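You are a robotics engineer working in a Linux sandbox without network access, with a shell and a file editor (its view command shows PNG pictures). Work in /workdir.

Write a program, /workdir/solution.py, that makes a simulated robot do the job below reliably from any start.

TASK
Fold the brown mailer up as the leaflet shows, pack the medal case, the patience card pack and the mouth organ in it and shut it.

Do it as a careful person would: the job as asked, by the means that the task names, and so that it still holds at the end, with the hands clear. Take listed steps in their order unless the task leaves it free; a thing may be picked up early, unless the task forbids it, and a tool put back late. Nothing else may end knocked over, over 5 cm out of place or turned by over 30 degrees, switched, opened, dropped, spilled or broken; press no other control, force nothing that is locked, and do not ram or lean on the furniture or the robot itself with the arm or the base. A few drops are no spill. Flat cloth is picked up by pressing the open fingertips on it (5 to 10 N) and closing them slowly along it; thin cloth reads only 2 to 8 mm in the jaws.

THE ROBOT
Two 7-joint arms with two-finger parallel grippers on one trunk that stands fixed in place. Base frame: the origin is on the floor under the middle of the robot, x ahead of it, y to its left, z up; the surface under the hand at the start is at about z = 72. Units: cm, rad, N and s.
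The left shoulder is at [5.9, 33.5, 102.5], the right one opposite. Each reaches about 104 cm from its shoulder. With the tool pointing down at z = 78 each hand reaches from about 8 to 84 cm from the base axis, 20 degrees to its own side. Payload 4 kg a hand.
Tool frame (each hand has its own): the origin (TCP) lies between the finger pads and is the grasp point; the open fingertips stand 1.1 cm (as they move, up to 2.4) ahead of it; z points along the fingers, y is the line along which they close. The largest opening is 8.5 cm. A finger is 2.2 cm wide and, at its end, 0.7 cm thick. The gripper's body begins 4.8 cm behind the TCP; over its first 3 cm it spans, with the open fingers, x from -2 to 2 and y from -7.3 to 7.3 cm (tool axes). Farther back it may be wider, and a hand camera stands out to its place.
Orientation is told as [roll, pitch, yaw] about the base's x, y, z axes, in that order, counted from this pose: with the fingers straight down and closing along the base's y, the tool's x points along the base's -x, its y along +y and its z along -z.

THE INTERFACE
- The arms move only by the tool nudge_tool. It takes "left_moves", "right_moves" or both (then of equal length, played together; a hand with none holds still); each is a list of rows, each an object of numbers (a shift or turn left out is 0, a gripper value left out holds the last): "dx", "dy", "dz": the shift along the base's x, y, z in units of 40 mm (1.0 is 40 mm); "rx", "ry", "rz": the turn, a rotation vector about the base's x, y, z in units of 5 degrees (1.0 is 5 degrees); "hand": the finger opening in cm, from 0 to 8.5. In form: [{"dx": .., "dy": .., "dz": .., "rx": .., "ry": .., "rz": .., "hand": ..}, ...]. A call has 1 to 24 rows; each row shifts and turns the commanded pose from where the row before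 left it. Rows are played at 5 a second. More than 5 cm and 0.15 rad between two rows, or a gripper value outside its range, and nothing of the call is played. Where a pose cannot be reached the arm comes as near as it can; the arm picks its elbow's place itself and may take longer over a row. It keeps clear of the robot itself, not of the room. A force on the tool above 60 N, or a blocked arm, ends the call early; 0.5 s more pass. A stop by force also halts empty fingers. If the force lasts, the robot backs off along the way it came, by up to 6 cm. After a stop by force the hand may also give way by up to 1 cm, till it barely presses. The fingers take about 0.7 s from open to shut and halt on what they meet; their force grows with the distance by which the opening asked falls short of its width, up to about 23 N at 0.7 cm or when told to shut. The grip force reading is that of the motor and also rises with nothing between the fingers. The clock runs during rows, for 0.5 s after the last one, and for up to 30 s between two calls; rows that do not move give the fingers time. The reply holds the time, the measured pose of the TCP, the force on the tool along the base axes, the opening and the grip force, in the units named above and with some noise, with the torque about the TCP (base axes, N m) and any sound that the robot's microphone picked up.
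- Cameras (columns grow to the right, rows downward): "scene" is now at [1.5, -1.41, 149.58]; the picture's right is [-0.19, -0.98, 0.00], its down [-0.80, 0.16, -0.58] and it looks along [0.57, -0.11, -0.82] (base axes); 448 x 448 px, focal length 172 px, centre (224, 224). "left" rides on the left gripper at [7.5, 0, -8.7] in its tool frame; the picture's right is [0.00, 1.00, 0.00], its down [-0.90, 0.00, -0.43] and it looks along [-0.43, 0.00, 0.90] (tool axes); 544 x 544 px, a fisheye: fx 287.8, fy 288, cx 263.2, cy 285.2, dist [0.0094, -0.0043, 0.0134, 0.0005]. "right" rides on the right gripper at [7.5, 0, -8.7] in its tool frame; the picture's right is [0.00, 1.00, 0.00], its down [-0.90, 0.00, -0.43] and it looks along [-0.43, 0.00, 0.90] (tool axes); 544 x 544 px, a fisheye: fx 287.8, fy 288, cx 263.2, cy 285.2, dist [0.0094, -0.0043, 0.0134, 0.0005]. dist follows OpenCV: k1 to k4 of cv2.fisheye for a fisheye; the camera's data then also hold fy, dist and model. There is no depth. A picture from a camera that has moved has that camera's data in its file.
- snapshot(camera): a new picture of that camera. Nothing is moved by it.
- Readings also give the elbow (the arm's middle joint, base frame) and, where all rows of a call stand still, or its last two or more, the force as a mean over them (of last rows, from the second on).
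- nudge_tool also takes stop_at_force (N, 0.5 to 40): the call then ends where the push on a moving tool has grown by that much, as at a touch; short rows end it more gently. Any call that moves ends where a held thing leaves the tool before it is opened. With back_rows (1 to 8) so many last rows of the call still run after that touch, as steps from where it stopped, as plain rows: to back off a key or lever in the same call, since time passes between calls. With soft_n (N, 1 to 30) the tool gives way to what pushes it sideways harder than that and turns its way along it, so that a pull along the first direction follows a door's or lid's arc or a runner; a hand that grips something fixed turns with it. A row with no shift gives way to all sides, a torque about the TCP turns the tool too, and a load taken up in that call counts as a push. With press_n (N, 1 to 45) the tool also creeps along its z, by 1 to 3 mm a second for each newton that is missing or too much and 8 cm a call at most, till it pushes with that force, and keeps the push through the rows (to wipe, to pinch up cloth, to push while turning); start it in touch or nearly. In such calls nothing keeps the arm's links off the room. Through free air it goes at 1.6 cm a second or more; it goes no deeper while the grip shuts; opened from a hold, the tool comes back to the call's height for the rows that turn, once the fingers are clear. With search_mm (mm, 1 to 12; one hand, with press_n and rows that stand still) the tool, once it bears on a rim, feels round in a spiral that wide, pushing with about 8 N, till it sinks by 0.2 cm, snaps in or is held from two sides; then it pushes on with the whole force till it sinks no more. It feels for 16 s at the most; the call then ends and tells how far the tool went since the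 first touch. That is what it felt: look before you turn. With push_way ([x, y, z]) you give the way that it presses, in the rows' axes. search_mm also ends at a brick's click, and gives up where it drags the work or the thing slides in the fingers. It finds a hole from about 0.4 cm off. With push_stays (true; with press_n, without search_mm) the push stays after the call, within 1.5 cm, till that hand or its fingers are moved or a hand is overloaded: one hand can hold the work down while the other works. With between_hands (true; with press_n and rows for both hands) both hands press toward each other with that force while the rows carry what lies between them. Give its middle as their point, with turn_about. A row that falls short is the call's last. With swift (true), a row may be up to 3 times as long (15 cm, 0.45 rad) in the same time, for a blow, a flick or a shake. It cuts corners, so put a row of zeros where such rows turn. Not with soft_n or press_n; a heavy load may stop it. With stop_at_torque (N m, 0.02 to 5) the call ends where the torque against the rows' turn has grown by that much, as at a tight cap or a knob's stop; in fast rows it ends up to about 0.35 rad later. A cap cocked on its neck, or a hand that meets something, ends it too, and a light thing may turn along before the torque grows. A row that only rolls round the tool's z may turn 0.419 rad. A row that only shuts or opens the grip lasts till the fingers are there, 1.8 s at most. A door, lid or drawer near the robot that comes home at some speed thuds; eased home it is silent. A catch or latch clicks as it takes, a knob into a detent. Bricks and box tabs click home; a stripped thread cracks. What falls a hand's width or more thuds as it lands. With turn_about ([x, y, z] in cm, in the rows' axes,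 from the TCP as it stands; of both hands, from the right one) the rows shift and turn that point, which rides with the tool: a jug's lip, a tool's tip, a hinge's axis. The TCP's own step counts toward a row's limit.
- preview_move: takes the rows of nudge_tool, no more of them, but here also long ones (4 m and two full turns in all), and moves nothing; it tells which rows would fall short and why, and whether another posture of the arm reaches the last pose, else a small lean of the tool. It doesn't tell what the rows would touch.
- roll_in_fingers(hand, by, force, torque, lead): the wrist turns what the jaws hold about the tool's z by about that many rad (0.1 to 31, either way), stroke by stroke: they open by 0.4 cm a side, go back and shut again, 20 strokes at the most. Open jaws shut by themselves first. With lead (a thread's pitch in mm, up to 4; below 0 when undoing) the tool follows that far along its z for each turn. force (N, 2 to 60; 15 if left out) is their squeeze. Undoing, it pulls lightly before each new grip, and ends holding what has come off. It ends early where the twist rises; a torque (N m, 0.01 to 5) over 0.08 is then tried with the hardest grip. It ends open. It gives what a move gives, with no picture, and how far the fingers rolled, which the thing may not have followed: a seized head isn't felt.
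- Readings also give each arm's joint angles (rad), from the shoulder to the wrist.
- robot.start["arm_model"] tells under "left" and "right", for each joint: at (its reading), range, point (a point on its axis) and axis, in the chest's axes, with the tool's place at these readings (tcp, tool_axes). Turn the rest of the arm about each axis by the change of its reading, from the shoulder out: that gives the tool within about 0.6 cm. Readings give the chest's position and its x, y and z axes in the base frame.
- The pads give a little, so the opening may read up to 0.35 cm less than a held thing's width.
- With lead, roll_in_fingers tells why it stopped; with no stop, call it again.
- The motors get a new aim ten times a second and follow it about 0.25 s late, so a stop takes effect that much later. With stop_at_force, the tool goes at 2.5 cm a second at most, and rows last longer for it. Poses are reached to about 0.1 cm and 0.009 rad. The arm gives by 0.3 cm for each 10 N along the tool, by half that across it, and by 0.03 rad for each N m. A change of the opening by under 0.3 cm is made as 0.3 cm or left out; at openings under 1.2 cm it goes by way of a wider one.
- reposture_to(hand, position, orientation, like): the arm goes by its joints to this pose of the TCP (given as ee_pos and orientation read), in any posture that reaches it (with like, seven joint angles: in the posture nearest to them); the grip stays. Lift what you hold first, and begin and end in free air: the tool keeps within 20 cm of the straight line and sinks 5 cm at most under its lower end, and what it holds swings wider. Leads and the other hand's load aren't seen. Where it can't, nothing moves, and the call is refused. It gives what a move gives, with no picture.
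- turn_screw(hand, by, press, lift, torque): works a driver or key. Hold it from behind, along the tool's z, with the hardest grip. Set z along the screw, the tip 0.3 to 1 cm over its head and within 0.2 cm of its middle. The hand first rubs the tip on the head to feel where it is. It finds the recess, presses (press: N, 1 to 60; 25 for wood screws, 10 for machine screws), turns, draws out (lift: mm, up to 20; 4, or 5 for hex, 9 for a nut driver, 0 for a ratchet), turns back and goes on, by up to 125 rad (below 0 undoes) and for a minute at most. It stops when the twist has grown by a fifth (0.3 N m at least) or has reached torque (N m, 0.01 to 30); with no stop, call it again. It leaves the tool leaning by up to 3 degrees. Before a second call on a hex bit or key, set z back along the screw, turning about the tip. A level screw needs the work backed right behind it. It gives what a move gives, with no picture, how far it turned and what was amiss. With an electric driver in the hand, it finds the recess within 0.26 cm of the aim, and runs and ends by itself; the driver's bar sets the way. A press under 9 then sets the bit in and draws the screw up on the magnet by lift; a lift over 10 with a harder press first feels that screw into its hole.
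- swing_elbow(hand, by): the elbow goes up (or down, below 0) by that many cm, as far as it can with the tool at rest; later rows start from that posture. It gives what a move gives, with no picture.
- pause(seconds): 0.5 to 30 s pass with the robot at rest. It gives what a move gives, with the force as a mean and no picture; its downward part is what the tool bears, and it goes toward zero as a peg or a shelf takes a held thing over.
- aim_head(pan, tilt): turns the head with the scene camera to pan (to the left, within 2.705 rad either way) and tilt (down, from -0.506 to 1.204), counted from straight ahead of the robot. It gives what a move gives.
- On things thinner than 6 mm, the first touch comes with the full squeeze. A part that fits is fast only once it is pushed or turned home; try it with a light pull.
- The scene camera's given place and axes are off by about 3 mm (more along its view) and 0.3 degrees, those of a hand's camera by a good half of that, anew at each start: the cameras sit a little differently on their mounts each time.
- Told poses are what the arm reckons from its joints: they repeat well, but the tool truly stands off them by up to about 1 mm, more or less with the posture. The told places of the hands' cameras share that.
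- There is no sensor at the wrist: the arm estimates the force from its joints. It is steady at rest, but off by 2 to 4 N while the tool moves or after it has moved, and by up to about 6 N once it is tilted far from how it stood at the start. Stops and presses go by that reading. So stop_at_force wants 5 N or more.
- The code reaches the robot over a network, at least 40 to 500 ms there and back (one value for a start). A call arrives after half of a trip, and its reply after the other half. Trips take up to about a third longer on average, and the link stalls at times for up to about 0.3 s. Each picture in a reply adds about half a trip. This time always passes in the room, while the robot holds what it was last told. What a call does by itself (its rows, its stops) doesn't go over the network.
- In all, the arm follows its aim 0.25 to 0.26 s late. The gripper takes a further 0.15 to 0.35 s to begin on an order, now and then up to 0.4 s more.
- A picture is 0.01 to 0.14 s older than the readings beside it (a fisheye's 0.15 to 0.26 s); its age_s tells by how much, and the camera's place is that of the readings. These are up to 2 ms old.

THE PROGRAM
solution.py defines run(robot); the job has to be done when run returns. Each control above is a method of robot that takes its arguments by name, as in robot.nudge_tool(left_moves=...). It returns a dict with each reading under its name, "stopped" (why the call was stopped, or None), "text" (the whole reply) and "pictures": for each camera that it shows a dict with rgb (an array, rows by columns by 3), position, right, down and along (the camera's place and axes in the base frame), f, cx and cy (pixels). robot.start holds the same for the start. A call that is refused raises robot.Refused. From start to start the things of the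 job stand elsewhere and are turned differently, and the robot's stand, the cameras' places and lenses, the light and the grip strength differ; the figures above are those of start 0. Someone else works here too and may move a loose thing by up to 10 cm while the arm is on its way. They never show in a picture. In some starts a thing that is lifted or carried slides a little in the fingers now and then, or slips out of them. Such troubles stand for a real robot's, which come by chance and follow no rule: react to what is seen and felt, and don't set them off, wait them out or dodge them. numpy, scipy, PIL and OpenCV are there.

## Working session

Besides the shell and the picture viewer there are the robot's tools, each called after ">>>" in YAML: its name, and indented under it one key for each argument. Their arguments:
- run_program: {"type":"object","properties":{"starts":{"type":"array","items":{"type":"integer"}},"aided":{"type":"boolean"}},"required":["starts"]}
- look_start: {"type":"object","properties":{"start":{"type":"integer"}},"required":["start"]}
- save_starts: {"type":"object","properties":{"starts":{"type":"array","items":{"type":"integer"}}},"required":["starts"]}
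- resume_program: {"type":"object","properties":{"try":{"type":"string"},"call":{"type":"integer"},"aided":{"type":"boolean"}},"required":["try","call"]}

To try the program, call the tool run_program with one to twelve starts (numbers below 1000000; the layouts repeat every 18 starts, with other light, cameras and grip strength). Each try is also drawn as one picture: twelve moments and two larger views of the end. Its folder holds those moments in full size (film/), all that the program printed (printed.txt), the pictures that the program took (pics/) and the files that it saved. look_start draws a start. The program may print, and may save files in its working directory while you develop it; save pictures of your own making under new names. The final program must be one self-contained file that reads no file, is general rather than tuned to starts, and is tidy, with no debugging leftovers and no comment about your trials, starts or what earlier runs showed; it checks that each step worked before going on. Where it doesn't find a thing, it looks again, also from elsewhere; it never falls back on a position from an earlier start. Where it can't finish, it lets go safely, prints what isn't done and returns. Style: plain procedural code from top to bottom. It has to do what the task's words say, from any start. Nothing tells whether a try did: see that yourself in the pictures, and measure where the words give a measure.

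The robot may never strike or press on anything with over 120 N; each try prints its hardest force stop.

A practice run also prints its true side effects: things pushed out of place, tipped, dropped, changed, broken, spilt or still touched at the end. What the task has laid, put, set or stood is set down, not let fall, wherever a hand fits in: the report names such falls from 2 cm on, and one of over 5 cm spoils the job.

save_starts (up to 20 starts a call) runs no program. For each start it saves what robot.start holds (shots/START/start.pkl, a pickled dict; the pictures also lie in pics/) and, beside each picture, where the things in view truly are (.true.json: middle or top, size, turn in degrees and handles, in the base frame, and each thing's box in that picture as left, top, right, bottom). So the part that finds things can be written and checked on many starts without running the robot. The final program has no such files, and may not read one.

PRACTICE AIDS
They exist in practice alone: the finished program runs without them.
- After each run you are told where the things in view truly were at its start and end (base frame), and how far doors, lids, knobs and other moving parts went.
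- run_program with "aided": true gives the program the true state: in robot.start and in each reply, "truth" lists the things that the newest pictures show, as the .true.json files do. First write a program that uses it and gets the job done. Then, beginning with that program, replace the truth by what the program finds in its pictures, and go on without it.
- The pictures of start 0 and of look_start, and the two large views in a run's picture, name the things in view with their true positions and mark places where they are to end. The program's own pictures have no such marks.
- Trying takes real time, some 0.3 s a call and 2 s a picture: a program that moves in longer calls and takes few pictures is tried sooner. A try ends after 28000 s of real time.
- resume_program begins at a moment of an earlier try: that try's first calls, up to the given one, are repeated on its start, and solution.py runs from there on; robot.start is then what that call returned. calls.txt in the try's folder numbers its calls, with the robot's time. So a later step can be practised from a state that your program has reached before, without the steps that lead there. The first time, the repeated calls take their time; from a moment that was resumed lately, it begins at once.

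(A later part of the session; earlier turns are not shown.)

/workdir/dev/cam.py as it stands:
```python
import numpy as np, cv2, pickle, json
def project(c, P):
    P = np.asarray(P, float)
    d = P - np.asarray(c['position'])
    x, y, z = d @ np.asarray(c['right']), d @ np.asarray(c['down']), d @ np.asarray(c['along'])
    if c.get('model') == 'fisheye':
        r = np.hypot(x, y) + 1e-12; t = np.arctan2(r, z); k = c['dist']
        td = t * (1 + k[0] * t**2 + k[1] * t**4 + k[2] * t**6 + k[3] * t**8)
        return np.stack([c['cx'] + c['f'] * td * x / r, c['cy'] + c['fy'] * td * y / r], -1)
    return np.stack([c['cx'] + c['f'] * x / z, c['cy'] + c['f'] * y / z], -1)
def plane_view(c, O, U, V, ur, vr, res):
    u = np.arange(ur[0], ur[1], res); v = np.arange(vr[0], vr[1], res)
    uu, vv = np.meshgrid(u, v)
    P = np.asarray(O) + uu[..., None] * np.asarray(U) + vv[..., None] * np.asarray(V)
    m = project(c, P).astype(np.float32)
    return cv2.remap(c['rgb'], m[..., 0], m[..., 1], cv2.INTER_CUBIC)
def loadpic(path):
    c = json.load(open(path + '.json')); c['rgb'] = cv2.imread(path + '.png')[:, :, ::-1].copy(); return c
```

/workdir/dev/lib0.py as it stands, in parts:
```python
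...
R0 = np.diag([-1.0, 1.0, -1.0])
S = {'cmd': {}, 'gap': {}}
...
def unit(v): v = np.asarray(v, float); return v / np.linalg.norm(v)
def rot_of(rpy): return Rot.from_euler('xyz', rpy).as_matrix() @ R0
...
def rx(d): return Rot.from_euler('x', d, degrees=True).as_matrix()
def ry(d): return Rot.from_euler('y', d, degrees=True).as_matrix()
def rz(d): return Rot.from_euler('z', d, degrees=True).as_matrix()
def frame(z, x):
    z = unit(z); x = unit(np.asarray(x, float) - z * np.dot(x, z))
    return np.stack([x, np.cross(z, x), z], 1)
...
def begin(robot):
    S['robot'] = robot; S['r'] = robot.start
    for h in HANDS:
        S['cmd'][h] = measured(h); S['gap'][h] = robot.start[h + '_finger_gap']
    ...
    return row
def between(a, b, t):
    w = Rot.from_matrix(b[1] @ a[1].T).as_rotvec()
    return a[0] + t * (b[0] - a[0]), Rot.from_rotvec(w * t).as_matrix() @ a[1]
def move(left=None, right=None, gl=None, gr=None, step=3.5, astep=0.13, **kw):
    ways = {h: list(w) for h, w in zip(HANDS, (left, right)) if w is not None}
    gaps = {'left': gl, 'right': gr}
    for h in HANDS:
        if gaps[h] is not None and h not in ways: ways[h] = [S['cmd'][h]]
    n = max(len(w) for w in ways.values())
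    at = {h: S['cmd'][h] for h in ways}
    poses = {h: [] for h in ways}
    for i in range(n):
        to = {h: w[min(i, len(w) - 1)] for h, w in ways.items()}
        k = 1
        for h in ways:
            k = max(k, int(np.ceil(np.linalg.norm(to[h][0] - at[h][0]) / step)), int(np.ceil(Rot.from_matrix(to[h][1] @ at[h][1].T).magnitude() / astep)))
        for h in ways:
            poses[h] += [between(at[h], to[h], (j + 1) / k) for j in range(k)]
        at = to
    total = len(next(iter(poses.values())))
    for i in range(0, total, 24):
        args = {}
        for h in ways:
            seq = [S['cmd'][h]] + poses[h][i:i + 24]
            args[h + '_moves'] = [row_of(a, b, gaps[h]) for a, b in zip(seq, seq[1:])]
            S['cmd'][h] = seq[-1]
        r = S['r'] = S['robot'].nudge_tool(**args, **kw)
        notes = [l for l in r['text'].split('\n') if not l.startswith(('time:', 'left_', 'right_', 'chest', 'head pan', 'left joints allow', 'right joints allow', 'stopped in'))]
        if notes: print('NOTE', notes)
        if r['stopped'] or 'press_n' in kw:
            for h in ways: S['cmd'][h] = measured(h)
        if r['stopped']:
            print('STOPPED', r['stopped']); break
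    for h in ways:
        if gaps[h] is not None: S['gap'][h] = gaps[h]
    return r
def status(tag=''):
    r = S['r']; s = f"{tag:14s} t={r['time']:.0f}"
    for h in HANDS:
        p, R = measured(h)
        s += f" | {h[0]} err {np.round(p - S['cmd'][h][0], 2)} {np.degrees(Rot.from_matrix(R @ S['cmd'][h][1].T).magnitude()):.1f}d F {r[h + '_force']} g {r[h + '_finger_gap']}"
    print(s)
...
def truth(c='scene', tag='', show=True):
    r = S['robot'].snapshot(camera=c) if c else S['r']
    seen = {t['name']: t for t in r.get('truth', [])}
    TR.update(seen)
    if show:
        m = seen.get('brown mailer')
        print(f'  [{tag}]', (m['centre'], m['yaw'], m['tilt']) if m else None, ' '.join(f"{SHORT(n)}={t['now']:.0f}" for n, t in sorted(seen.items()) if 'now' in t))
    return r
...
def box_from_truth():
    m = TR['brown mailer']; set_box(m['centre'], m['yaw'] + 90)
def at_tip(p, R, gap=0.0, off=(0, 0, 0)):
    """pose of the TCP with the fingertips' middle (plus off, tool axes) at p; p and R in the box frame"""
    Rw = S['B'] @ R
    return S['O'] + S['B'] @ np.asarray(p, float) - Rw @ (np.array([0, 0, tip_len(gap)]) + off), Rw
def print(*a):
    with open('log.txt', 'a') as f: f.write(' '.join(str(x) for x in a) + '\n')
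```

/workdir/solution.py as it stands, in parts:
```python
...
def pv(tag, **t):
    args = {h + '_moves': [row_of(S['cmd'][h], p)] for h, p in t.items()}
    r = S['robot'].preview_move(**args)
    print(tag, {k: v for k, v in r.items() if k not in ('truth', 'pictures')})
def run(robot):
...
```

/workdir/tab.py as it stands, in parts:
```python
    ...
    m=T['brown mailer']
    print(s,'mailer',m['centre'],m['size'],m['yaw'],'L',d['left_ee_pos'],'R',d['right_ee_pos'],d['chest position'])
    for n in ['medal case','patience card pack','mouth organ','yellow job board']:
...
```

```bash
cd /workdir; pip list 2>/dev/null | head -40; which gcc g++ cc; cat dev/lib0.py > solution.py; cat >> solution.py <<'E'
def run(robot):
    begin(robot); truth(None); box_from_truth()
    RL = rx(-30) @ ry(-10) @ rz(150) @ R0
    move(left=[at_tip([4.5, 0, 15], RL)], right=[at_tip([-15, -3, 15], rx(20) @ R0)], gl=0, gr=0)
    move(left=[at_tip([4.5, 0, 1], RL)])
    move(left=[at_tip([4.5, 0, -1.6], RL)], step=0.5); status('touch')
    RR = R0
    move(right=[at_tip([-15.5, -3, 2], RR)]); 
    move(right=[at_tip([-15.5, -3, -0.05], RR)], step=0.5); status('down')
    move(right=[at_tip([-12.6, -3, -0.05], RR)], step=0.5); status(f'x')
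    truth(tag='pushed')
    def arc(a, c): 
        s, k = np.sin(np.radians(a)), np.cos(np.radians(a))
        return at_tip([-5.9 - 7.3 * k + c * k, -3, 7.3 * s - c * s * 0.5], RR, off=(-1.1, 0, 0))
    prev = 0
    for a in (10, 20, 30, 40):
        move(right=[arc(b, 1.7) for b in np.arange(prev + 2.5, a + 1, 2.5)]); status(f'arc {a}'); truth(tag=a); prev = a
    truth('left'); truth('right')
    p, R = S['cmd']['right']
    move(right=[(p + [-6, 0, 0], R)]); truth(tag='released')
E
```

```text
which: no gcc in (/usr/local/sbin:/usr/local/bin:/usr/sbin:/usr/bin:/sbin:/bin)
which: no g++ in (/usr/local/sbin:/usr/local/bin:/usr/sbin:/usr/bin:/sbin:/bin)
which: no cc in (/usr/local/sbin:/usr/local/bin:/usr/sbin:/usr/bin:/sbin:/bin)
```

>>> run_program:
  starts: [10]
  aided: true

```text
start 10: the program ran to its end; ended at 24 s after 19 calls; force stops 1, the hardest at 60 N; side effects: post box is still touched; picture: runs/009_start10/film.png
truly, at the start (base frame, cm): brown mailer middle [57.8, 9.6, 72.1], turned -71.0 degrees; medal case middle [61.2, -31.9, 74.0], turned 115.0 degrees; brown mailer inside top [58.2, 9.7, 72.3], turned -71.0 degrees; patience card pack middle [70.0, -27.6, 74.0], turned 101.0 degrees; mouth organ middle [79.1, -24.7, 74.1], turned 117.0 degrees; brown mailer left outer wall middle [53.5, 22.3, 72.1], turned to -0.0 degrees (shut 90.0, open 0.0); yellow job board middle [70.2, -28.1, 72.6], turned 111.0 degrees; brown mailer left front ear middle [45.0, 18.0, 72.1], turned to -0.0 degrees (shut 90.0, open 0.0); brown mailer front wall middle [48.8, 6.5, 72.1], turned to 0.0 degrees (shut 90.0, open 0.0); brown mailer left wall top middle [52.2, 26.1, 72.1], turned to 0.0 degrees (shut 90.0, open 0.0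); brown mailer left back ear middle [62.8, 24.1, 72.1], turned to 0.0 degrees (shut 90.0, open 0.0); brown mailer back wall middle [66.9, 12.6, 72.1], turned to -0.0 degrees (shut 90.0, open 0.0); brown mailer left inner wall middle [50.9, 29.8, 72.1], turned to 0.0 degrees (shut 90.0, open 0.0); brown mailer right front ear middle [52.9, -5.0, 72.1], turned to -0.0 degrees (shut 90.0, open 0.0); brown mailer right outer wall middle [62.2, -3.2, 72.1], turned to -0.0 degrees (shut 90.0, open 0.0); brown mailer right inner wall middle [64.8, -10.7, 72.1], turned to 0.0 degrees (shut 90.0, open 0.0)
truly, at the end (base frame, cm): brown mailer middle [59.2, 9.9, 72.1], turned -70.0 degrees; medal case middle [61.2, -31.9, 74.0], turned 115.0 degrees; patience card pack middle [70.0, -27.6, 74.0], turned 101.0 degrees; mouth organ middle [79.1, -24.7, 74.1], turned 117.0 degrees; brown mailer back wall middle [68.1, 13.1, 72.1], turned to 0.0 degrees (shut 90.0, open 0.0); brown mailer front wall middle [50.2, 6.6, 72.2], turned to 0.3 degrees (shut 90.0, open 0.0); brown mailer left back ear middle [63.8, 24.5, 72.2], turned to 0.0 degrees (shut 90.0, open 0.0); brown mailer left outer wall middle [54.5, 22.6, 72.2], turned to 0.0 degrees (shut 90.0, open 0.0); brown mailer right back ear middle [72.2, 1.7, 72.2], turned to 0.0 degrees (shut 90.0, open 0.0); brown mailer right outer wall middle [63.8, -2.8, 72.2], turned to 0.0 degrees (shut 90.0, open 0.0); brown mailer lid middle [77.0, 16.4, 72.2], turned to 0.0 degrees (shut 90.0, open 0.0); brown mailer right front ear middle [54.5, -4.8, 72.2], turned to 0.0 degrees (shut 90.0, open 0.0); brown mailer left front ear middle [46.2, 18.1, 72.2], turned to 0.1 degrees (shut 90.0, open 0.0); brown mailer left wall top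 middle [53.2, 26.3, 72.2], turned to 0.0 degrees (shut 90.0, open 0.0); brown mailer left lid wing middle [73.0, 27.1, 72.2], turned to 0.1 degrees (shut 90.0, open 0.0); brown mailer right wall top middle [65.1, -6.6, 72.2], turned to -0.0 degrees (shut 90.0, open 0.0)
truly, parts that move: brown mailer left outer wall turns from 90 (shut) to 0 (open) degrees: -0 at the start, -0 to -0 on the way, 0 at the end; brown mailer left front ear turns from 90 (shut) to 0 (open) degrees: -0 at the start, -0 to 0.1 on the way, 0.1 at the end; brown mailer front wall turns from 90 (shut) to 0 (open) degrees: 0 at the start, 0 to 3.7 on the way, 0.3 at the end; brown mailer left wall top turns from 90 (shut) to 0 (open) degrees: 0 at the start, 0 to 0 on the way, 0 at the end; brown mailer left back ear turns from 90 (shut) to 0 (open) degrees: 0 at the start, 0 to 0 on the way, 0 at the end; brown mailer back wall turns from 90 (shut) to 0 (open) degrees: -0 at the start, -0 to 1 on the way, 0 at the end; brown mailer left inner wall turns from 90 (shut) to 0 (open) degrees: 0 at the start, 0 to 0 on the way, 0 at the end; brown mailer right front ear turns from 90 (shut) to 0 (open) degrees: -0 at the start, -0 to -0 on the way, 0 at the end
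```

```bash
cd /workdir; cat $(ls -d runs/* | tail -1)/log.txt | sed -E 's/ (L[A-Z]*|R[A-Z]*|BW)=-?0//g' | cut -c1-1200
```

```text
  [] ([57.8, 9.6, 72.1], -71.0, 0) FW=0
touch          t=9 | l err [ 0.11 -0.06  2.27] 0.8d F [-12.0, 6.5, 39.3] g 0.0 | r err [-0.11  0.02  0.03] 0.3d F [-0.2, -1.7, -0.2] g 0.0
down           t=13 | l err [ 0.14 -0.07  2.27] 0.8d F [-11.6, 6.1, 39.0] g 0.0 | r err [0.01 0.01 0.04] 0.3d F [-1.4, -2.3, 0.6] g 0.0
NOTE ['stops so far: 1, the hardest at 60 N']
STOPPED stopped in row 6 (left hand): the force on the tool passed its limit at 60 N (the readings are from after the stop); the commanded pose is now the measured one
x              t=14 | l err [ 0.31 -0.17  2.43] 0.9d F [0.3, -0.4, 4.7] g 0.24 | r err [0. 0. 0.] 0.0d F [0.4, -2.2, 1.2] g 0.0
  [pushed] ([58.3, 9.5, 72.1], -71.0, 0) FW=0
NOTE ['stops so far: 1, the hardest at 60 N']
arc 10         t=16 | l err [ 0.5  -0.01  2.45] 0.9d F [2.5, -0.9, 2.8] g 0.0 | r err [-0.27 -0.08 -0.24] 0.4d F [-3.0, -2.9, -2.3] g 0.0
  [10] ([59.2, 9.9, 72.3], -70.0, 1) BW=1 FW=4
NOTE ['stops so far: 1, the hardest at 60 N']
arc 20         t=18 | l err [0.44 0.01 2.37] 0.8d F [1.5, -0.7, 3.2] g 0.0 | r err [-0.1   0.02 -0.04] 0.1d F [-0.1, -2.7, -0.9] g 0.0
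  [20] ([59.2, 9.9, 72.1], -70.0, 0) FW=0
NOTE ['stops so far: 1, the hardest at 60 N']
arc 30         t=20 | l err [0.44 0.01 2.37] 0.8d F [1.3, -0.7, 3.3] g 0.0 | r err [-0.13  0.08  0.  ] 0.0d F [-0.5, -1.9, -0.1] g 0.0
  [30] ([59.2, 9.9, 72.1], -70.0, 0) FW=0
NOTE ['stops so far: 1, the hardest at 60 N']
arc 40         t=22 | l err [0.44 0.   2.37] 0.8d F [1.5, -0.7, 3.4] g 0.0 | r err [-0.11  0.02 -0.01] 0.1d F [-0.6, 0.0, -0.8] g 0.0
  [40] ([59.2, 9.9, 72.1], -70.0, 0) FW=0
  [] ([59.2, 9.9, 72.1], -70.0, 0) FW=0
  [] ([59.2, 9.9, 72.1], -70.0, 0) FW=0
NOTE ['stops so far: 1, the hardest at 60 N']
  [released] ([59.2, 9.9, 72.1], -70.0, 0) FW=0
```

```bash
cd /workdir; cat >> dev/lib0.py <<'E'
def touch(p, R, way, gap=0.0):
    """pose with that corner (or edge) of the fingertips at p which stands out most along way (box frame)"""
    w = R.T @ unit(way)
    return at_tip(p, R, gap, off=(1.1 * np.clip(w[0] * 12, -1, 1), (gap / 2 + 0.7) * np.clip(w[1] * 12, -1, 1), 0))
DOWN = (0, 0, -1)
E
sed -i "s/'stopped in'))/'stopped in', 'stops so far'))/" dev/lib0.py
cat dev/lib0.py > solution.py; cat >> solution.py <<'E'
def run(robot):
    begin(robot); truth(None); box_from_truth()
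    RL = rx(-25) @ rz(180) @ R0
    move(left=[at_tip([4.5, 0, 15], RL)], right=[at_tip([-15, -3, 15], rx(20) @ R0)], gl=0, gr=0)
    move(left=[touch([4.5, -2, 1], RL, DOWN)])
    move(left=[touch([4.5, -2, -1.1], RL, DOWN)], step=0.5); status('touch')
    RR = R0
    move(right=[at_tip([-15.5, -3, 2], RR)]); 
    move(right=[at_tip([-15.5, -3, -0.05], RR)], step=0.5); status('down')
    move(right=[at_tip([-12.9, -3, -0.05], RR)], step=0.5); status(f'x')
    truth(tag='pushed')
    def arc(a, c): 
        s, k = np.sin(np.radians(a)), np.cos(np.radians(a))
        return at_tip([-5.9 - 7.3 * k + c * k, -3, 7.3 * s - c * s * 0.5], RR, off=(-1.1, 0, 0))
    prev = 0
    for a in (10, 20, 30, 40):
        move(right=[arc(b, 1.5) for b in np.arange(prev + 2.5, a + 1, 2.5)]); status(f'arc {a}'); truth(tag=a); prev = a
    truth('left'); truth('right')
    p, R = S['cmd']['right']
    move(right=[(p + [-6, 0, 0], R)]); truth(tag='released')
E
```

```text
(no output)
```

>>> run_program:
  starts: [10]
  aided: true

```text
start 10: the program ran to its end; ended at 20 s after 19 calls; force stops 0; side effects: none; picture: runs/010_start10/film.png
truly, at the start (base frame, cm): brown mailer middle [57.8, 9.6, 72.1], turned -71.0 degrees; medal case middle [61.2, -31.9, 74.0], turned 115.0 degrees; brown mailer inside top [58.2, 9.7, 72.3], turned -71.0 degrees; patience card pack middle [70.0, -27.6, 74.0], turned 101.0 degrees; mouth organ middle [79.1, -24.7, 74.1], turned 117.0 degrees; brown mailer left outer wall middle [53.5, 22.3, 72.1], turned to -0.0 degrees (shut 90.0, open 0.0); yellow job board middle [70.2, -28.1, 72.6], turned 111.0 degrees; brown mailer left front ear middle [45.0, 18.0, 72.1], turned to -0.0 degrees (shut 90.0, open 0.0);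 brown mailer front wall middle [48.8, 6.5, 72.1], turned to 0.0 degrees (shut 90.0, open 0.0); brown mailer left wall top middle [52.2, 26.1, 72.1], turned to 0.0 degrees (shut 90.0, open 0.0); brown mailer left back ear middle [62.8, 24.1, 72.1], turned to 0.0 degrees (shut 90.0, open 0.0); brown mailer back wall middle [66.9, 12.6, 72.1], turned to -0.0 degrees (shut 90.0, open 0.0); brown mailer left inner wall middle [50.9, 29.8, 72.1], turned to 0.0 degrees (shut 90.0, open 0.0); brown mailer right front ear middle [52.9, -5.0, 72.1], turned to -0.0 degrees (shut 90.0, open 0.0); brown mailer right outer wall middle [62.2, -3.2, 72.1], turned to -0.0 degrees (shut 90.0, open 0.0); brown mailer right inner wall middle [64.8, -10.7, 72.1], turned to 0.0 degrees (shut 90.0, open 0.0)
truly, at the end (base frame, cm): brown mailer middle [57.8, 9.6, 72.1], turned -71.0 degrees; medal case middle [61.2, -31.9, 74.0], turned 115.0 degrees; brown mailer inside top [58.2, 9.7, 72.3], turned -71.0 degrees; patience card pack middle [70.0, -27.6, 74.0], turned 101.0 degrees; mouth organ middle [79.1, -24.7, 74.1], turned 117.0 degrees; brown mailer back wall middle [66.9, 12.6, 72.1], turned to -0.0 degrees (shut 90.0, open 0.0); brown mailer front wall middle [48.8, 6.5, 72.1], turned to 0.0 degrees (shut 90.0, open 0.0); brown mailer left outer wall middle [53.5, 22.3, 72.1], turned to -0.0 degrees (shut 90.0, open 0.0); brown mailer left back ear middle [62.8, 24.1, 72.1], turned to 0.0 degrees (shut 90.0, open 0.0); brown mailer right front ear middle [52.9, -5.0, 72.1], turned to -0.0 degrees (shut 90.0, open 0.0); brown mailer left front ear middle [45.0, 18.0, 72.1], turned to -0.0 degrees (shut 90.0, open 0.0); brown mailer right outer wall middle [62.2, -3.2, 72.1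], turned to -0.0 degrees (shut 90.0, open 0.0); brown mailer left wall top middle [52.2, 26.1, 72.1], turned to 0.0 degrees (shut 90.0, open 0.0); brown mailer right back ear middle [70.7, 1.1, 72.1], turned to 0.0 degrees (shut 90.0, open 0.0); brown mailer lid middle [75.8, 15.7, 72.1], turned to -0.0 degrees (shut 90.0, open 0.0); brown mailer left inner wall middle [50.9, 29.8, 72.1], turned to 0.0 degrees (shut 90.0, open 0.0)
truly, parts that move: brown mailer left outer wall turns from 90 (shut) to 0 (open) degrees: -0 at the start, -0 to -0 on the way, -0 at the end; brown mailer left front ear turns from 90 (shut) to 0 (open) degrees: -0 at the start, -0 to -0 on the way, -0 at the end; brown mailer front wall turns from 90 (shut) to 0 (open) degrees: 0 at the start, 0 to 0 on the way, 0 at the end; brown mailer left wall top turns from 90 (shut) to 0 (open) degrees: 0 at the start, 0 to 0 on the way, 0 at the end; brown mailer left back ear turns from 90 (shut) to 0 (open) degrees: 0 at the start, 0 to 0 on the way, 0 at the end; brown mailer back wall turns from 90 (shut) to 0 (open) degrees: -0 at the start, -0 to -0 on the way, -0 at the end; brown mailer left inner wall turns from 90 (shut) to 0 (open) degrees: 0 at the start, 0 to 0 on the way, 0 at the end; brown mailer right front ear turns from 90 (shut) to 0 (open) degrees: -0 at the start, -0 to -0 on the way, -0 at the end
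```

```bash
cd /workdir; cat $(ls -d runs/* | tail -1)/log.txt | sed -E 's/ (L[A-Z]*|R[A-Z]*|BW)=-?0//g' | cut -c1-1200
```

```text
  [] ([57.8, 9.6, 72.1], -71.0, 0) FW=0
NOTE ['left hand out of reach, approached as far as the arm can: row 11 (row 11: joint 7 at its end (1 is at the shoulder); short by 0.8 cm and 0.122 rad)']
touch          t=7 | l err [-5.23  1.51  7.5 ] 88.1d F [1.3, -0.5, 1.4] g 0.0 | r err [  3.26 -18.54   3.85] 13.7d F [-0.9, -3.7, -1.2] g 0.0
down           t=10 | l err [-5.21  1.53  7.54] 88.1d F [0.6, 0.6, 1.3] g 0.0 | r err [  3.29 -18.52   3.88] 13.7d F [-0.6, -0.7, 0.2] g 0.0
x              t=12 | l err [-5.21  1.53  7.54] 88.1d F [0.6, 0.5, 1.3] g 0.0 | r err [  3.25 -18.55   3.9 ] 13.7d F [-0.4, -1.4, -1.7] g 0.0
  [pushed] ([57.8, 9.6, 72.1], -71.0, 0) FW=0
arc 10         t=13 | l err [-5.21  1.53  7.53] 88.1d F [0.7, 0.6, 1.3] g 0.0 | r err [  3.29 -18.52   3.89] 13.7d F [-1.0, -1.9, 0.0] g 0.0
  [10] ([57.8, 9.6, 72.1], -71.0, 0) FW=0
arc 20         t=15 | l err [-5.21  1.53  7.53] 88.1d F [0.7, 0.6, 1.3] g 0.0 | r err [  3.28 -18.56   3.85] 13.8d F [-0.7, -1.3, -1.3] g 0.0
  [20] ([57.8, 9.6, 72.1], -71.0, 0) FW=0
arc 30         t=17 | l err [-5.21  1.53  7.54] 88.1d F [0.5, 0.6, 1.3] g 0.0 | r err [  3.32 -18.52   3.88] 13.8d F [-0.9, -1.8, 0.2] g 0.0
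  [30] ([57.8, 9.6, 72.1], -71.0, 0) FW=0
arc 40         t=18 | l err [-5.21  1.53  7.53] 88.1d F [0.6, 0.7, 1.2] g 0.0 | r err [  3.3  -18.5    3.88] 13.8d F [1.0, -1.3, -0.3] g 0.0
  [40] ([57.8, 9.6, 72.1], -71.0, 0) FW=0
  [] ([57.8, 9.6, 72.1], -71.0, 0) FW=0
  [] ([57.8, 9.6, 72.1], -71.0, 0) FW=0
  [released] ([57.8, 9.6, 72.1], -71.0, 0) FW=0
```

```bash
cd /workdir; python3 - <<'E'
s=open('dev/lib0.py').read()
a=s.index('def between'); b=s.index('def move')
s=s[:a]+'''def lean_spin(R):
    """R as a lean (rotation vector, level) after a spin about the vertical, the spin within the wrist's range"""
    axis = np.cross([0, 0, -1.0], R[:, 2]); n = np.linalg.norm(axis)
    lean = axis / max(n, 1e-9) * np.arctan2(n, -R[2, 2])
    M = Rot.from_rotvec(-lean).as_matrix() @ R @ R0
    return lean, (np.degrees(np.arctan2(M[1, 0], M[0, 0])) + 35) % 360 - 35
def between(a, b, t):
    (la, sa), (lb, sb) = lean_spin(a[1]), lean_spin(b[1])
    return a[0] + t * (b[0] - a[0]), Rot.from_rotvec(la + t * (lb - la)).as_matrix() @ rz(sa + t * (sb - sa)) @ R0
def turn_size(Ra, Rb):
    (la, sa), (lb, sb) = lean_spin(Ra), lean_spin(Rb)
    if abs(sb - sa) < 20: return Rot.from_matrix(Rb @ Ra.T).magnitude()
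    z = np.zeros(3); P = [between((z, Ra), (z, Rb), t)[1] for t in np.linspace(0, 1, 9)]
    return 8 * max(Rot.from_matrix(b @ a.T).magnitude() for a, b in zip(P, P[1:]))
'''+s[b:]
s=s.replace("Rot.from_matrix(to[h][1] @ at[h][1].T).magnitude() / astep","turn_size(at[h][1], to[h][1]) / astep")
s=s.replace("if notes: print('NOTE', notes)","if notes: print('NOTE', notes)\n        if 'out of reach' in r['text']: print(r['text']); raise RuntimeError('out of reach')")
open('dev/lib0.py','w').write(s)
t=open('solution.py').read(); t=t[t.index('def run'):]
open('solution.py','w').write(s+t)
E
```

```text
(no output)
```

>>> run_program:
  starts: [10]
  aided: true

```text
start 10: the program ran to its end; ended at 24 s after 20 calls; force stops 0; side effects: post box is still touched; picture: runs/011_start10/film.png
truly, at the start (base frame, cm): brown mailer middle [57.8, 9.6, 72.1], turned -71.0 degrees; medal case middle [61.2, -31.9, 74.0], turned 115.0 degrees; brown mailer inside top [58.2, 9.7, 72.3], turned -71.0 degrees; patience card pack middle [70.0, -27.6, 74.0], turned 101.0 degrees; mouth organ middle [79.1, -24.7, 74.1], turned 117.0 degrees; brown mailer left outer wall middle [53.5, 22.3, 72.1], turned to -0.0 degrees (shut 90.0, open 0.0); yellow job board middle [70.2, -28.1, 72.6], turned 111.0 degrees; brown mailer left front ear middle [45.0, 18.0, 72.1], turned to -0.0 degrees (shut 90.0, open 0.0); brown mailer front wall middle [48.8, 6.5, 72.1], turned to 0.0 degrees (shut 90.0, open 0.0); brown mailer left wall top middle [52.2, 26.1, 72.1], turned to 0.0 degrees (shut 90.0, open 0.0); brown mailer left back ear middle [62.8, 24.1, 72.1], turned to 0.0 degrees (shut 90.0, open 0.0); brown mailer back wall middle [66.9, 12.6, 72.1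], turned to -0.0 degrees (shut 90.0, open 0.0); brown mailer left inner wall middle [50.9, 29.8, 72.1], turned to 0.0 degrees (shut 90.0, open 0.0); brown mailer right front ear middle [52.9, -5.0, 72.1], turned to -0.0 degrees (shut 90.0, open 0.0); brown mailer right outer wall middle [62.2, -3.2, 72.1], turned to -0.0 degrees (shut 90.0, open 0.0); brown mailer right inner wall middle [64.8, -10.7, 72.1], turned to 0.0 degrees (shut 90.0, open 0.0)
truly, at the end (base frame, cm): brown mailer middle [59.1, 9.8, 72.1], turned -71.0 degrees; medal case middle [61.2, -31.9, 74.0], turned 115.0 degrees; patience card pack middle [70.0, -27.6, 74.0], turned 101.0 degrees; mouth organ middle [79.1, -24.7, 74.1], turned 117.0 degrees; brown mailer back wall middle [68.1, 12.9, 72.1], turned to 0.0 degrees (shut 90.0, open 0.0); brown mailer front wall middle [50.1, 6.8, 72.5], turned to 5.0 degrees (shut 90.0, open 0.0); brown mailer right back ear middle [71.9, 1.4, 72.2], turned to 0.0 degrees (shut 90.0, open 0.0); brown mailer right outer wall middle [63.4, -2.9, 72.2], turned to 0.1 degrees (shut 90.0, open 0.0); brown mailer left back ear middle [64.1, 24.4, 72.2], turned to 0.0 degrees (shut 90.0, open 0.0); brown mailer lid middle [77.0, 16.0, 72.2], turned to -0.0 degrees (shut 90.0, open 0.0); brown mailer left outer wall middle [54.7, 22.6, 72.2], turned to 0.2 degrees (shut 90.0, open 0.0); brown mailer right front ear middle [54.1, -4.7, 72.5], turned to 0.1 degrees (shut 90.0, open 0.0); brown mailer right wall top middle [64.7, -6.7, 72.2], turned to -0.0 degrees (shut 90.0, open 0.0); brown mailer left front ear middle [46.2, 18.3, 72.5], turned to 0.0 degrees (shut 90.0, open 0.0); brown mailer right lid wing middle [80.7, 5.1, 72.2], turned to 0.0 degrees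 (shut 90.0, open 0.0); brown mailer left wall top middle [53.4, 26.4, 72.2], turned to 0.0 degrees (shut 90.0, open 0.0)
truly, parts that move: brown mailer left outer wall turns from 90 (shut) to 0 (open) degrees: -0 at the start, -0 to 0.2 on the way, 0.2 at the end; brown mailer left front ear turns from 90 (shut) to 0 (open) degrees: -0 at the start, -0 to -0 on the way, 0 at the end; brown mailer front wall turns from 90 (shut) to 0 (open) degrees: 0 at the start, 0 to 19 on the way, 5 at the end; brown mailer left wall top turns from 90 (shut) to 0 (open) degrees: 0 at the start, 0 to 0 on the way, 0 at the end; brown mailer left back ear turns from 90 (shut) to 0 (open) degrees: 0 at the start, 0 to 0 on the way, 0 at the end; brown mailer back wall turns from 90 (shut) to 0 (open) degrees: -0 at the start, -0 to 1.6 on the way, 0 at the end; brown mailer left inner wall turns from 90 (shut) to 0 (open) degrees: 0 at the start, 0 to 0 on the way, 0 at the end; brown mailer right front ear turns from 90 (shut) to 0 (open) degrees: -0 at the start, -0 to 0.1 on the way, 0.1 at the end
```

```bash
cd /workdir; cat $(ls -d runs/* | tail -1)/log.txt | sed -E 's/ (L[A-Z]*|R[A-Z]*|BW)=-?0//g' | cut -c1-1200
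```

```text
  [] ([57.8, 9.6, 72.1], -71.0, 0) FW=0
touch          t=10 | l err [0.06 0.16 1.12] 0.6d F [-3.9, 2.8, 17.5] g 0.0 | r err [-0.08  0.11 -0.14] 0.3d F [-1.6, -1.7, -0.2] g 0.0
down           t=13 | l err [0.07 0.16 1.12] 0.6d F [-3.5, 2.5, 17.6] g 0.0 | r err [-0.07  0.2   0.03] 0.1d F [-2.2, -2.9, 2.9] g 0.0
x              t=15 | l err [0.47 0.22 1.13] 0.9d F [2.2, 1.4, 12.8] g 0.0 | r err [-0.6   0.04  0.06] 0.8d F [-12.2, -6.3, 6.1] g 0.0
  [pushed] ([58.6, 9.7, 72.1], -71.0, 0) FW=-0
arc 10         t=16 | l err [0.54 0.24 1.12] 1.0d F [2.6, -0.2, 11.6] g 0.0 | r err [-0.44 -0.   -0.46] 0.9d F [-8.3, -4.2, -1.9] g 0.0
  [10] ([58.9, 9.8, 72.1], -71.0, 0) FW=5
arc 20         t=18 | l err [0.59 0.24 1.15] 1.0d F [2.8, -0.6, 12.7] g 0.0 | r err [-0.45 -0.03 -0.5 ] 0.9d F [-8.7, -5.1, -1.2] g 0.0
  [20] ([58.9, 9.8, 72.2], -71.0, 1) BW=1 FW=12
arc 30         t=20 | l err [0.73 0.3  1.19] 1.2d F [4.6, 0.5, 11.9] g 0.0 | r err [-0.51 -0.04 -0.41] 1.0d F [-8.8, -5.4, -0.4] g 0.0
  [30] ([59.1, 9.8, 72.3], -71.0, 1) BW=2 FW=19
arc 40         t=22 | l err [0.72 0.29 1.14] 1.2d F [5.2, 0.4, 11.7] g 0.0 | r err [ 0.02  0.16 -0.11] 0.2d F [-1.2, -1.8, -0.4] g 0.0
  [40] ([59.1, 9.8, 72.1], -71.0, 0) FW=5
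  [] ([59.1, 9.8, 72.1], -71.0, 0) FW=5
  [] ([59.1, 9.8, 72.1], -71.0, 0) FW=5
  [released] ([59.1, 9.8, 72.1], -71.0, 0) FW=5
```

```bash
cd /workdir; cat dev/lib0.py > solution.py; cat >> solution.py <<'E'
def run(robot):
    begin(robot); truth('scene'); box_from_truth()
    RR = ry(-12) @ R0
    move(right=[touch([-14.5, -3, 0.05], RR, DOWN)])
    def arc2(a, r, tilt): return at_tip([-5.9 - r * np.cos(np.radians(a)), -3, 0.15 + r * np.sin(np.radians(a))], ry(-tilt) @ R0, off=(-1.1, 0, 0))
    move(right=[arc2(3, 7.0, 12), arc2(5, 6.6, 20), arc2(9, 6.3, 30), arc2(14, 6.0, 40)], step=0.5); status('under'); truth(tag='under')
    prev = 15
    for a in (30, 60, 90, 110, 130):
        move(right=[arc2(b, 6.0, 40) for b in np.arange(prev, a + 1, 5)]); status(f'arc {a}'); truth(tag=f'at {a}')
        back = max(15, a - 55)
        move(right=[arc2(b, 6.0, 40) for b in np.arange(a, back - 1, -5)]); status(f'back {back}'); truth(tag='released')
        prev = back
    robot.pause(seconds=20); truth(tag='20 s later')
    robot.pause(seconds=30); truth(tag='50 s later')
E
```

```text
(no output)
```

>>> resume_program:
  try: "011_start10"
  call: 20
  aided: true

```text
start 10: the program ran to its end; ended at 111 s after 28 calls; force stops 0; side effects: post box is still touched; picture: runs/012_start10/film.png
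truly, at the start (base frame, cm): brown mailer middle [57.8, 9.6, 72.1], turned -71.0 degrees; medal case middle [61.2, -31.9, 74.0], turned 115.0 degrees; brown mailer inside top [58.2, 9.7, 72.3], turned -71.0 degrees; patience card pack middle [70.0, -27.6, 74.0], turned 101.0 degrees; mouth organ middle [79.1, -24.7, 74.1], turned 117.0 degrees; brown mailer left outer wall middle [53.5, 22.3, 72.1], turned to -0.0 degrees (shut 90.0, open 0.0); yellow job board middle [70.2, -28.1, 72.6], turned 111.0 degrees; brown mailer left front ear middle [45.0, 18.0, 72.1], turned to -0.0 degrees (shut 90.0, open 0.0); brown mailer front wall middle [48.8, 6.5, 72.1], turned to 0.0 degrees (shut 90.0, open 0.0); brown mailer left wall top middle [52.2, 26.1, 72.1], turned to 0.0 degrees (shut 90.0, open 0.0); brown mailer left back ear middle [62.8, 24.1, 72.1], turned to 0.0 degrees (shut 90.0, open 0.0); brown mailer back wall middle [66.9, 12.6, 72.1], turned to -0.0 degrees (shut 90.0, open 0.0); brown mailer left inner wall middle [50.9, 29.8, 72.1], turned to 0.0 degrees (shut 90.0, open 0.0); brown mailer right front ear middle [52.9, -5.0, 72.1], turned to -0.0 degrees (shut 90.0, open 0.0); brown mailer right outer wall middle [62.2, -3.2, 72.1], turned to -0.0 degrees (shut 90.0, open 0.0); brown mailer right inner wall middle [64.8, -10.7, 72.1], turned to 0.0 degrees (shut 90.0, open 0.0)
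truly, at the end (base frame, cm): brown mailer middle [59.0, 9.8, 72.1], turned -71.0 degrees; medal case middle [61.2, -31.9, 74.0], turned 115.0 degrees; brown mailer inside top [59.3, 9.9, 72.3], turned -71.0 degrees; patience card pack middle [70.0, -27.6, 74.0], turned 101.0 degrees; mouth organ middle [79.1, -24.7, 74.1], turned 117.0 degrees; brown mailer back wall middle [68.0, 12.9, 72.1], turned to 0.0 degrees (shut 90.0, open 0.0); brown mailer front wall middle [50.0, 6.7, 72.4], turned to 4.5 degrees (shut 90.0, open 0.0); brown mailer right front ear middle [54.0, -4.7, 72.4], turned to 0.1 degrees (shut 90.0, open 0.0); brown mailer right back ear middle [71.8, 1.3, 72.2], turned to 0.0 degrees (shut 90.0, open 0.0); brown mailer right outer wall middle [63.3, -3.0, 72.2], turned to 0.0 degrees (shut 90.0, open 0.0); brown mailer left back ear middle [64.0, 24.3, 72.2], turned to 0.0 degrees (shut 90.0, open 0.0); brown mailer lid middle [76.9, 15.9, 72.2], turned to -0.0 degrees (shut 90.0, open 0.0); brown mailer left outer wall middle [54.6, 22.6, 72.2], turned to 0.1 degrees (shut 90.0, open 0.0); brown mailer left front ear middle [46.2, 18.3, 72.4], turned to -0.0 degrees (shut 90.0, open 0.0); brown mailer right wall top middle [64.6, -6.8, 72.2], turned to -0.0 degrees (shut 90.0, open 0.0); brown mailer right lid wing middle [80.6, 5.1, 72.1], turned to 0.0 degrees (shut 90.0, open 0.0)
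truly, parts that move: brown mailer left outer wall turns from 90 (shut) to 0 (open) degrees: -0 at the start, -0 to 0.2 on the way, 0.1 at the end; brown mailer left front ear turns from 90 (shut) to 0 (open) degrees: -0 at the start, -0 to -0 on the way, -0 at the end; brown mailer front wall turns from 90 (shut) to 0 (open) degrees: 0 at the start, 0 to 19 on the way, 4.5 at the end; brown mailer left wall top turns from 90 (shut) to 0 (open) degrees: 0 at the start, 0 to 0 on the way, 0 at the end; brown mailer left back ear turns from 90 (shut) to 0 (open) degrees: 0 at the start, 0 to 0 on the way, 0 at the end; brown mailer back wall turns from 90 (shut) to 0 (open) degrees: -0 at the start, -0 to 1.6 on the way, 0 at the end; brown mailer left inner wall turns from 90 (shut) to 0 (open) degrees: 0 at the start, 0 to 0 on the way, 0 at the end; brown mailer right front ear turns from 90 (shut) to 0 (open) degrees: -0 at the start, -0 to 0.1 on the way, 0.1 at the end
```

```bash
cd /workdir; cat $(ls -d runs/* | tail -1)/log.txt | sed -E 's/ (L[A-Z]*|R[A-Z]*|BW)=-?0//g' | cut -c1-1200
```

```text
  [] ([59.1, 9.8, 72.1], -71.0, 0) FW=5
under          t=28 | l err [-0.01 -0.01  0.  ] 0.0d F [5.3, 0.1, 11.1] g 0.0 | r err [-0.03 -0.09 -0.04] 0.4d F [-2.3, -2.0, 1.3] g 0.0
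  [under] ([59.1, 9.8, 72.1], -71.0, 0) FW=1
arc 30         t=29 | l err [-0.01 -0.01  0.  ] 0.1d F [4.7, 0.4, 11.7] g 0.0 | r err [ 0.09  0.01 -0.04] 0.3d F [-0.7, -1.1, 0.5] g 0.0
  [at 30] ([59.1, 9.8, 72.1], -71.0, 0) FW=4
back 15        t=31 | l err [-0.02 -0.01  0.  ] 0.1d F [4.6, 0.3, 11.8] g 0.0 | r err [ 0.    0.02 -0.07] 0.3d F [0.6, -0.6, 2.5] g 0.0
  [released] ([59.0, 9.8, 72.1], -71.0, 0) FW=1
arc 60         t=34 | l err [-0.02 -0.02  0.  ] 0.1d F [4.5, 0.2, 11.7] g 0.0 | r err [ 0.04  0.04 -0.1 ] 0.3d F [-0.1, -1.4, -1.1] g 0.0
  [at 60] ([59.0, 9.8, 72.1], -71.0, 0) FW=4
back 15        t=37 | l err [-0.03 -0.02  0.  ] 0.0d F [4.6, 0.2, 11.6] g 0.0 | r err [-0.04  0.05 -0.09] 0.3d F [0.6, -1.0, 0.7] g 0.0
  [released] ([59.0, 9.8, 72.1], -71.0, 0) FW=1
arc 90         t=41 | l err [-0.04 -0.02  0.  ] 0.1d F [4.2, 0.3, 11.9] g 0.0 | r err [ 0.06 -0.01 -0.08] 0.3d F [0.8, -1.0, 0.5] g 0.0
  [at 90] ([59.0, 9.8, 72.1], -71.0, 0) FW=4
back 35        t=44 | l err [-0.05 -0.03  0.  ] 0.1d F [4.3, 0.2, 11.8] g 0.0 | r err [ 0.04 -0.01 -0.07] 0.3d F [1.0, -0.9, -1.2] g 0.0
  [released] ([59.0, 9.8, 72.1], -71.0, 0) FW=4
arc 110        t=48 | l err [-0.05 -0.07 -0.01] 0.1d F [4.0, 0.2, 12.0] g 0.0 | r err [-0.02  0.02 -0.12] 0.3d F [0.9, -1.5, -0.3] g 0.0
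  [at 110] ([59.0, 9.8, 72.1], -71.0, 0) FW=4
back 55        t=52 | l err [-0.05 -0.08 -0.01] 0.1d F [4.0, 0.2, 11.8] g 0.0 | r err [ 0.03  0.01 -0.05] 0.3d F [0.2, -1.2, 0.0] g 0.0
  [released] ([59.0, 9.8, 72.1], -71.0, 0) FW=4
arc 130        t=56 | l err [-0.06 -0.08 -0.01] 0.1d F [3.9, 0.2, 12.1] g 0.0 | r err [ 0.03  0.04 -0.13] 0.3d F [0.4, -1.2, 0.1] g 0.0
  [at 130] ([59.0, 9.8, 72.1], -71.0, 0) FW=4
back 75        t=59 | l err [-0.07 -0.08 -0.01] 0.1d F [3.7, 0.3, 12.1] g 0.0 | r err [-0.    0.05 -0.12] 0.3d F [1.4, -0.7, -0.7] g 0.0
  [released] ([59.0, 9.8, 72.1], -71.0, 0) FW=4
  [20 s later] ([59.0, 9.8, 72.1], -71.0, 0) FW=4
  [50 s later] ([59.0, 9.8, 72.1], -71.0, 0) FW=4
```

```bash
cd /workdir; cat dev/lib0.py > solution.py; cat >> solution.py <<'E'
def shot(name):
    r = S['robot'].snapshot(camera='right'); pickle.dump(r, open(name + '.pkl', 'wb'))
def run(robot):
    begin(robot)
    # right camera looks along +y at the left gripper
    RR = frame([0, 0.9, -0.43], [0, -0.43, -0.9])
    RR = frame([0, 0.9, 0.3], [0, -0.3, 0.9])
    move(left=[(np.array([52., 14, 96]), R0)], right=[(np.array([52., -6, 96]), RR)], gr=8.5)
    shot('side_open')
    move(gl=0); shot('side_shut')
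    move(left=[(np.array([52., 14, 96]), rz(270) @ R0)]); shot('front_shut')
    move(gl=8.5); shot('front_open')
    move(left=[(np.array([52., 14, 96]), rz(90) @ R0)]); shot('back_open')
E
```

```text
(no output)
```

>>> run_program:
  starts: [10]

```text
start 10: the program ran to its end; ended at 30 s after 13 calls; force stops 0; side effects: none; picture: runs/013_start10/film.png
truly, at the start (base frame, cm): brown mailer middle [57.8, 9.6, 72.1], turned -71.0 degrees; medal case middle [61.2, -31.9, 74.0], turned 115.0 degrees; brown mailer inside top [58.2, 9.7, 72.3], turned -71.0 degrees; patience card pack middle [70.0, -27.6, 74.0], turned 101.0 degrees; mouth organ middle [79.1, -24.7, 74.1], turned 117.0 degrees; brown mailer left outer wall middle [53.5, 22.3, 72.1], turned to -0.0 degrees (shut 90.0, open 0.0); yellow job board middle [70.2, -28.1, 72.6], turned 111.0 degrees; brown mailer left front ear middle [45.0, 18.0, 72.1], turned to -0.0 degrees (shut 90.0, open 0.0); brown mailer front wall middle [48.8, 6.5, 72.1], turned to 0.0 degrees (shut 90.0, open 0.0); brown mailer left wall top middle [52.2, 26.1, 72.1], turned to 0.0 degrees (shut 90.0, open 0.0); brown mailer left back ear middle [62.8, 24.1, 72.1], turned to 0.0 degrees (shut 90.0, open 0.0); brown mailer back wall middle [66.9, 12.6, 72.1], turned to -0.0 degrees (shut 90.0, open 0.0); brown mailer left inner wall middle [50.9, 29.8, 72.1], turned to 0.0 degrees (shut 90.0, open 0.0); brown mailer right front ear middle [52.9, -5.0, 72.1], turned to -0.0 degrees (shut 90.0, open 0.0); brown mailer right outer wall middle [62.2, -3.2, 72.1], turned to -0.0 degrees (shut 90.0, open 0.0); brown mailer right inner wall middle [64.8, -10.7, 72.1], turned to 0.0 degrees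 (shut 90.0, open 0.0)
truly, at the end (base frame, cm): brown mailer middle [57.8, 9.6, 72.1], turned -71.0 degrees; medal case middle [61.2, -31.9, 74.0], turned 115.0 degrees; brown mailer inside top [58.2, 9.7, 72.3], turned -71.0 degrees; patience card pack middle [70.0, -27.6, 74.0], turned 101.0 degrees; mouth organ middle [79.1, -24.7, 74.1], turned 117.0 degrees; brown mailer right front ear middle [52.9, -5.0, 72.1], turned to -0.0 degrees (shut 90.0, open 0.0); brown mailer left front ear middle [45.0, 18.0, 72.1], turned to -0.0 degrees (shut 90.0, open 0.0); brown mailer front wall middle [48.8, 6.5, 72.1], turned to 0.0 degrees (shut 90.0, open 0.0); brown mailer left outer wall middle [53.5, 22.3, 72.1], turned to -0.0 degrees (shut 90.0, open 0.0); brown mailer right outer wall middle [62.2, -3.2, 72.1], turned to -0.0 degrees (shut 90.0, open 0.0); brown mailer right wall top middle [63.5, -7.0, 72.1], turned to 0.0 degrees (shut 90.0, open 0.0); brown mailer left wall top middle [52.2, 26.1, 72.1], turned to 0.0 degrees (shut 90.0, open 0.0); brown mailer right inner wall middle [64.8, -10.7, 72.1], turned to 0.0 degrees (shut 90.0, open 0.0); brown mailer left back ear middle [62.8, 24.1, 72.1], turned to 0.0 degrees (shut 90.0, open 0.0); brown mailer back wall middle [66.9, 12.6, 72.1], turned to -0.0 degrees (shut 90.0, open 0.0); brown mailer left inner wall middle [50.9, 29.8, 72.1], turned to 0.0 degrees (shut 90.0, open 0.0)
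truly, parts that move: brown mailer left outer wall turns from 90 (shut) to 0 (open) degrees: -0 at the start, -0 to -0 on the way, -0 at the end; brown mailer left front ear turns from 90 (shut) to 0 (open) degrees: -0 at the start, -0 to -0 on the way, -0 at the end; brown mailer front wall turns from 90 (shut) to 0 (open) degrees: 0 at the start, 0 to 0 on the way, 0 at the end; brown mailer left wall top turns from 90 (shut) to 0 (open) degrees: 0 at the start, 0 to 0 on the way, 0 at the end; brown mailer left back ear turns from 90 (shut) to 0 (open) degrees: 0 at the start, 0 to 0 on the way, 0 at the end; brown mailer back wall turns from 90 (shut) to 0 (open) degrees: -0 at the start, -0 to -0 on the way, -0 at the end; brown mailer left inner wall turns from 90 (shut) to 0 (open) degrees: 0 at the start, 0 to 0 on the way, 0 at the end; brown mailer right front ear turns from 90 (shut) to 0 (open) degrees: -0 at the start, -0 to -0 on the way, -0 at the end
```

```bash
cd /workdir; D=$(ls -d runs/* | tail -1); cat $D/log.txt; python3 - $D <<'E'
import sys; sys.path.insert(0,'dev')
from cam import *
from lib0 import rot_of
ims=[]
for n,ax in [('side_open',0),('side_shut',0),('front_shut',1),('front_open',1)]:
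    r=pickle.load(open(f'{sys.argv[1]}/{n}.pkl','rb')); R=rot_of(r['left_orientation']); res=0.045
    im=plane_view(r['pictures']['right'],r['left_ee_pos'],R[:,ax],R[:,2],(-9 if ax else -7,9 if ax else 12),(-24,4),res)
    im=(255*(im/255.)**0.55).astype(np.uint8); u0=-9 if ax else -7
    for u in range(-8,12,2):
        cv2.putText(im,str(u),(int((u-u0)/res)-5,im.shape[0]-12),0,0.4,(255,0,0),1); cv2.line(im,(int((u-u0)/res),im.shape[0]-8),(int((u-u0)/res),im.shape[0]),(255,0,0))
    for v in range(-22,4,2):
        cv2.putText(im,str(v),(12,int((v+24)/res)+4),0,0.4,(255,0,0),1); cv2.line(im,(0,int((v+24)/res)),(10,int((v+24)/res)),(255,0,0))
    ims.append(im)
cv2.imwrite('pics/grip.png',np.hstack(ims)[:,:,::-1])
E
```

```text
cat: runs/013_start10/log.txt: No such file or directory
Traceback (most recent call last):
  File "<stdin>", line 6, in <module>
KeyError: 'left_orientation'
```

View /workdir/pics/grip.png

```text
The path /workdir/pics/grip.png does not exist. Please provide a valid path.
```

```bash
cd /workdir; D=$(ls -d runs/* | tail -1); python3 - $D <<'E'
import sys; sys.path.insert(0,'dev')
from cam import *
from lib0 import rot_of, rz, R0
ims=[]
for n,ax in [('side_open',0),('side_shut',0),('front_shut',1),('front_open',1)]:
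    r=pickle.load(open(f'{sys.argv[1]}/{n}.pkl','rb')); R=rz(270*ax)@R0; res=0.045
    im=plane_view(r['pictures']['right'],[52,14,96],R[:,ax],R[:,2],(-9 if ax else -7,9 if ax else 12),(-24,4),res)
    im=(255*(im/255.)**0.55).astype(np.uint8); u0=-9 if ax else -7
    for u in range(-8,12,2):
        cv2.putText(im,str(u),(int((u-u0)/res)-5,im.shape[0]-12),0,0.4,(255,0,0),1); cv2.line(im,(int((u-u0)/res),im.shape[0]-8),(int((u-u0)/res),im.shape[0]),(255,0,0))
    for v in range(-22,4,2):
        cv2.putText(im,str(v),(12,int((v+24)/res)+4),0,0.4,(255,0,0),1); cv2.line(im,(0,int((v+24)/res)),(10,int((v+24)/res)),(255,0,0))
    ims.append(im)
print(r.keys(), r['text'])
cv2.imwrite('pics/grip.png',np.hstack(ims)[:,:,::-1])
E
```

```text
dict_keys(['stopped', 'text', 'taken', 'pictures']) taken
```

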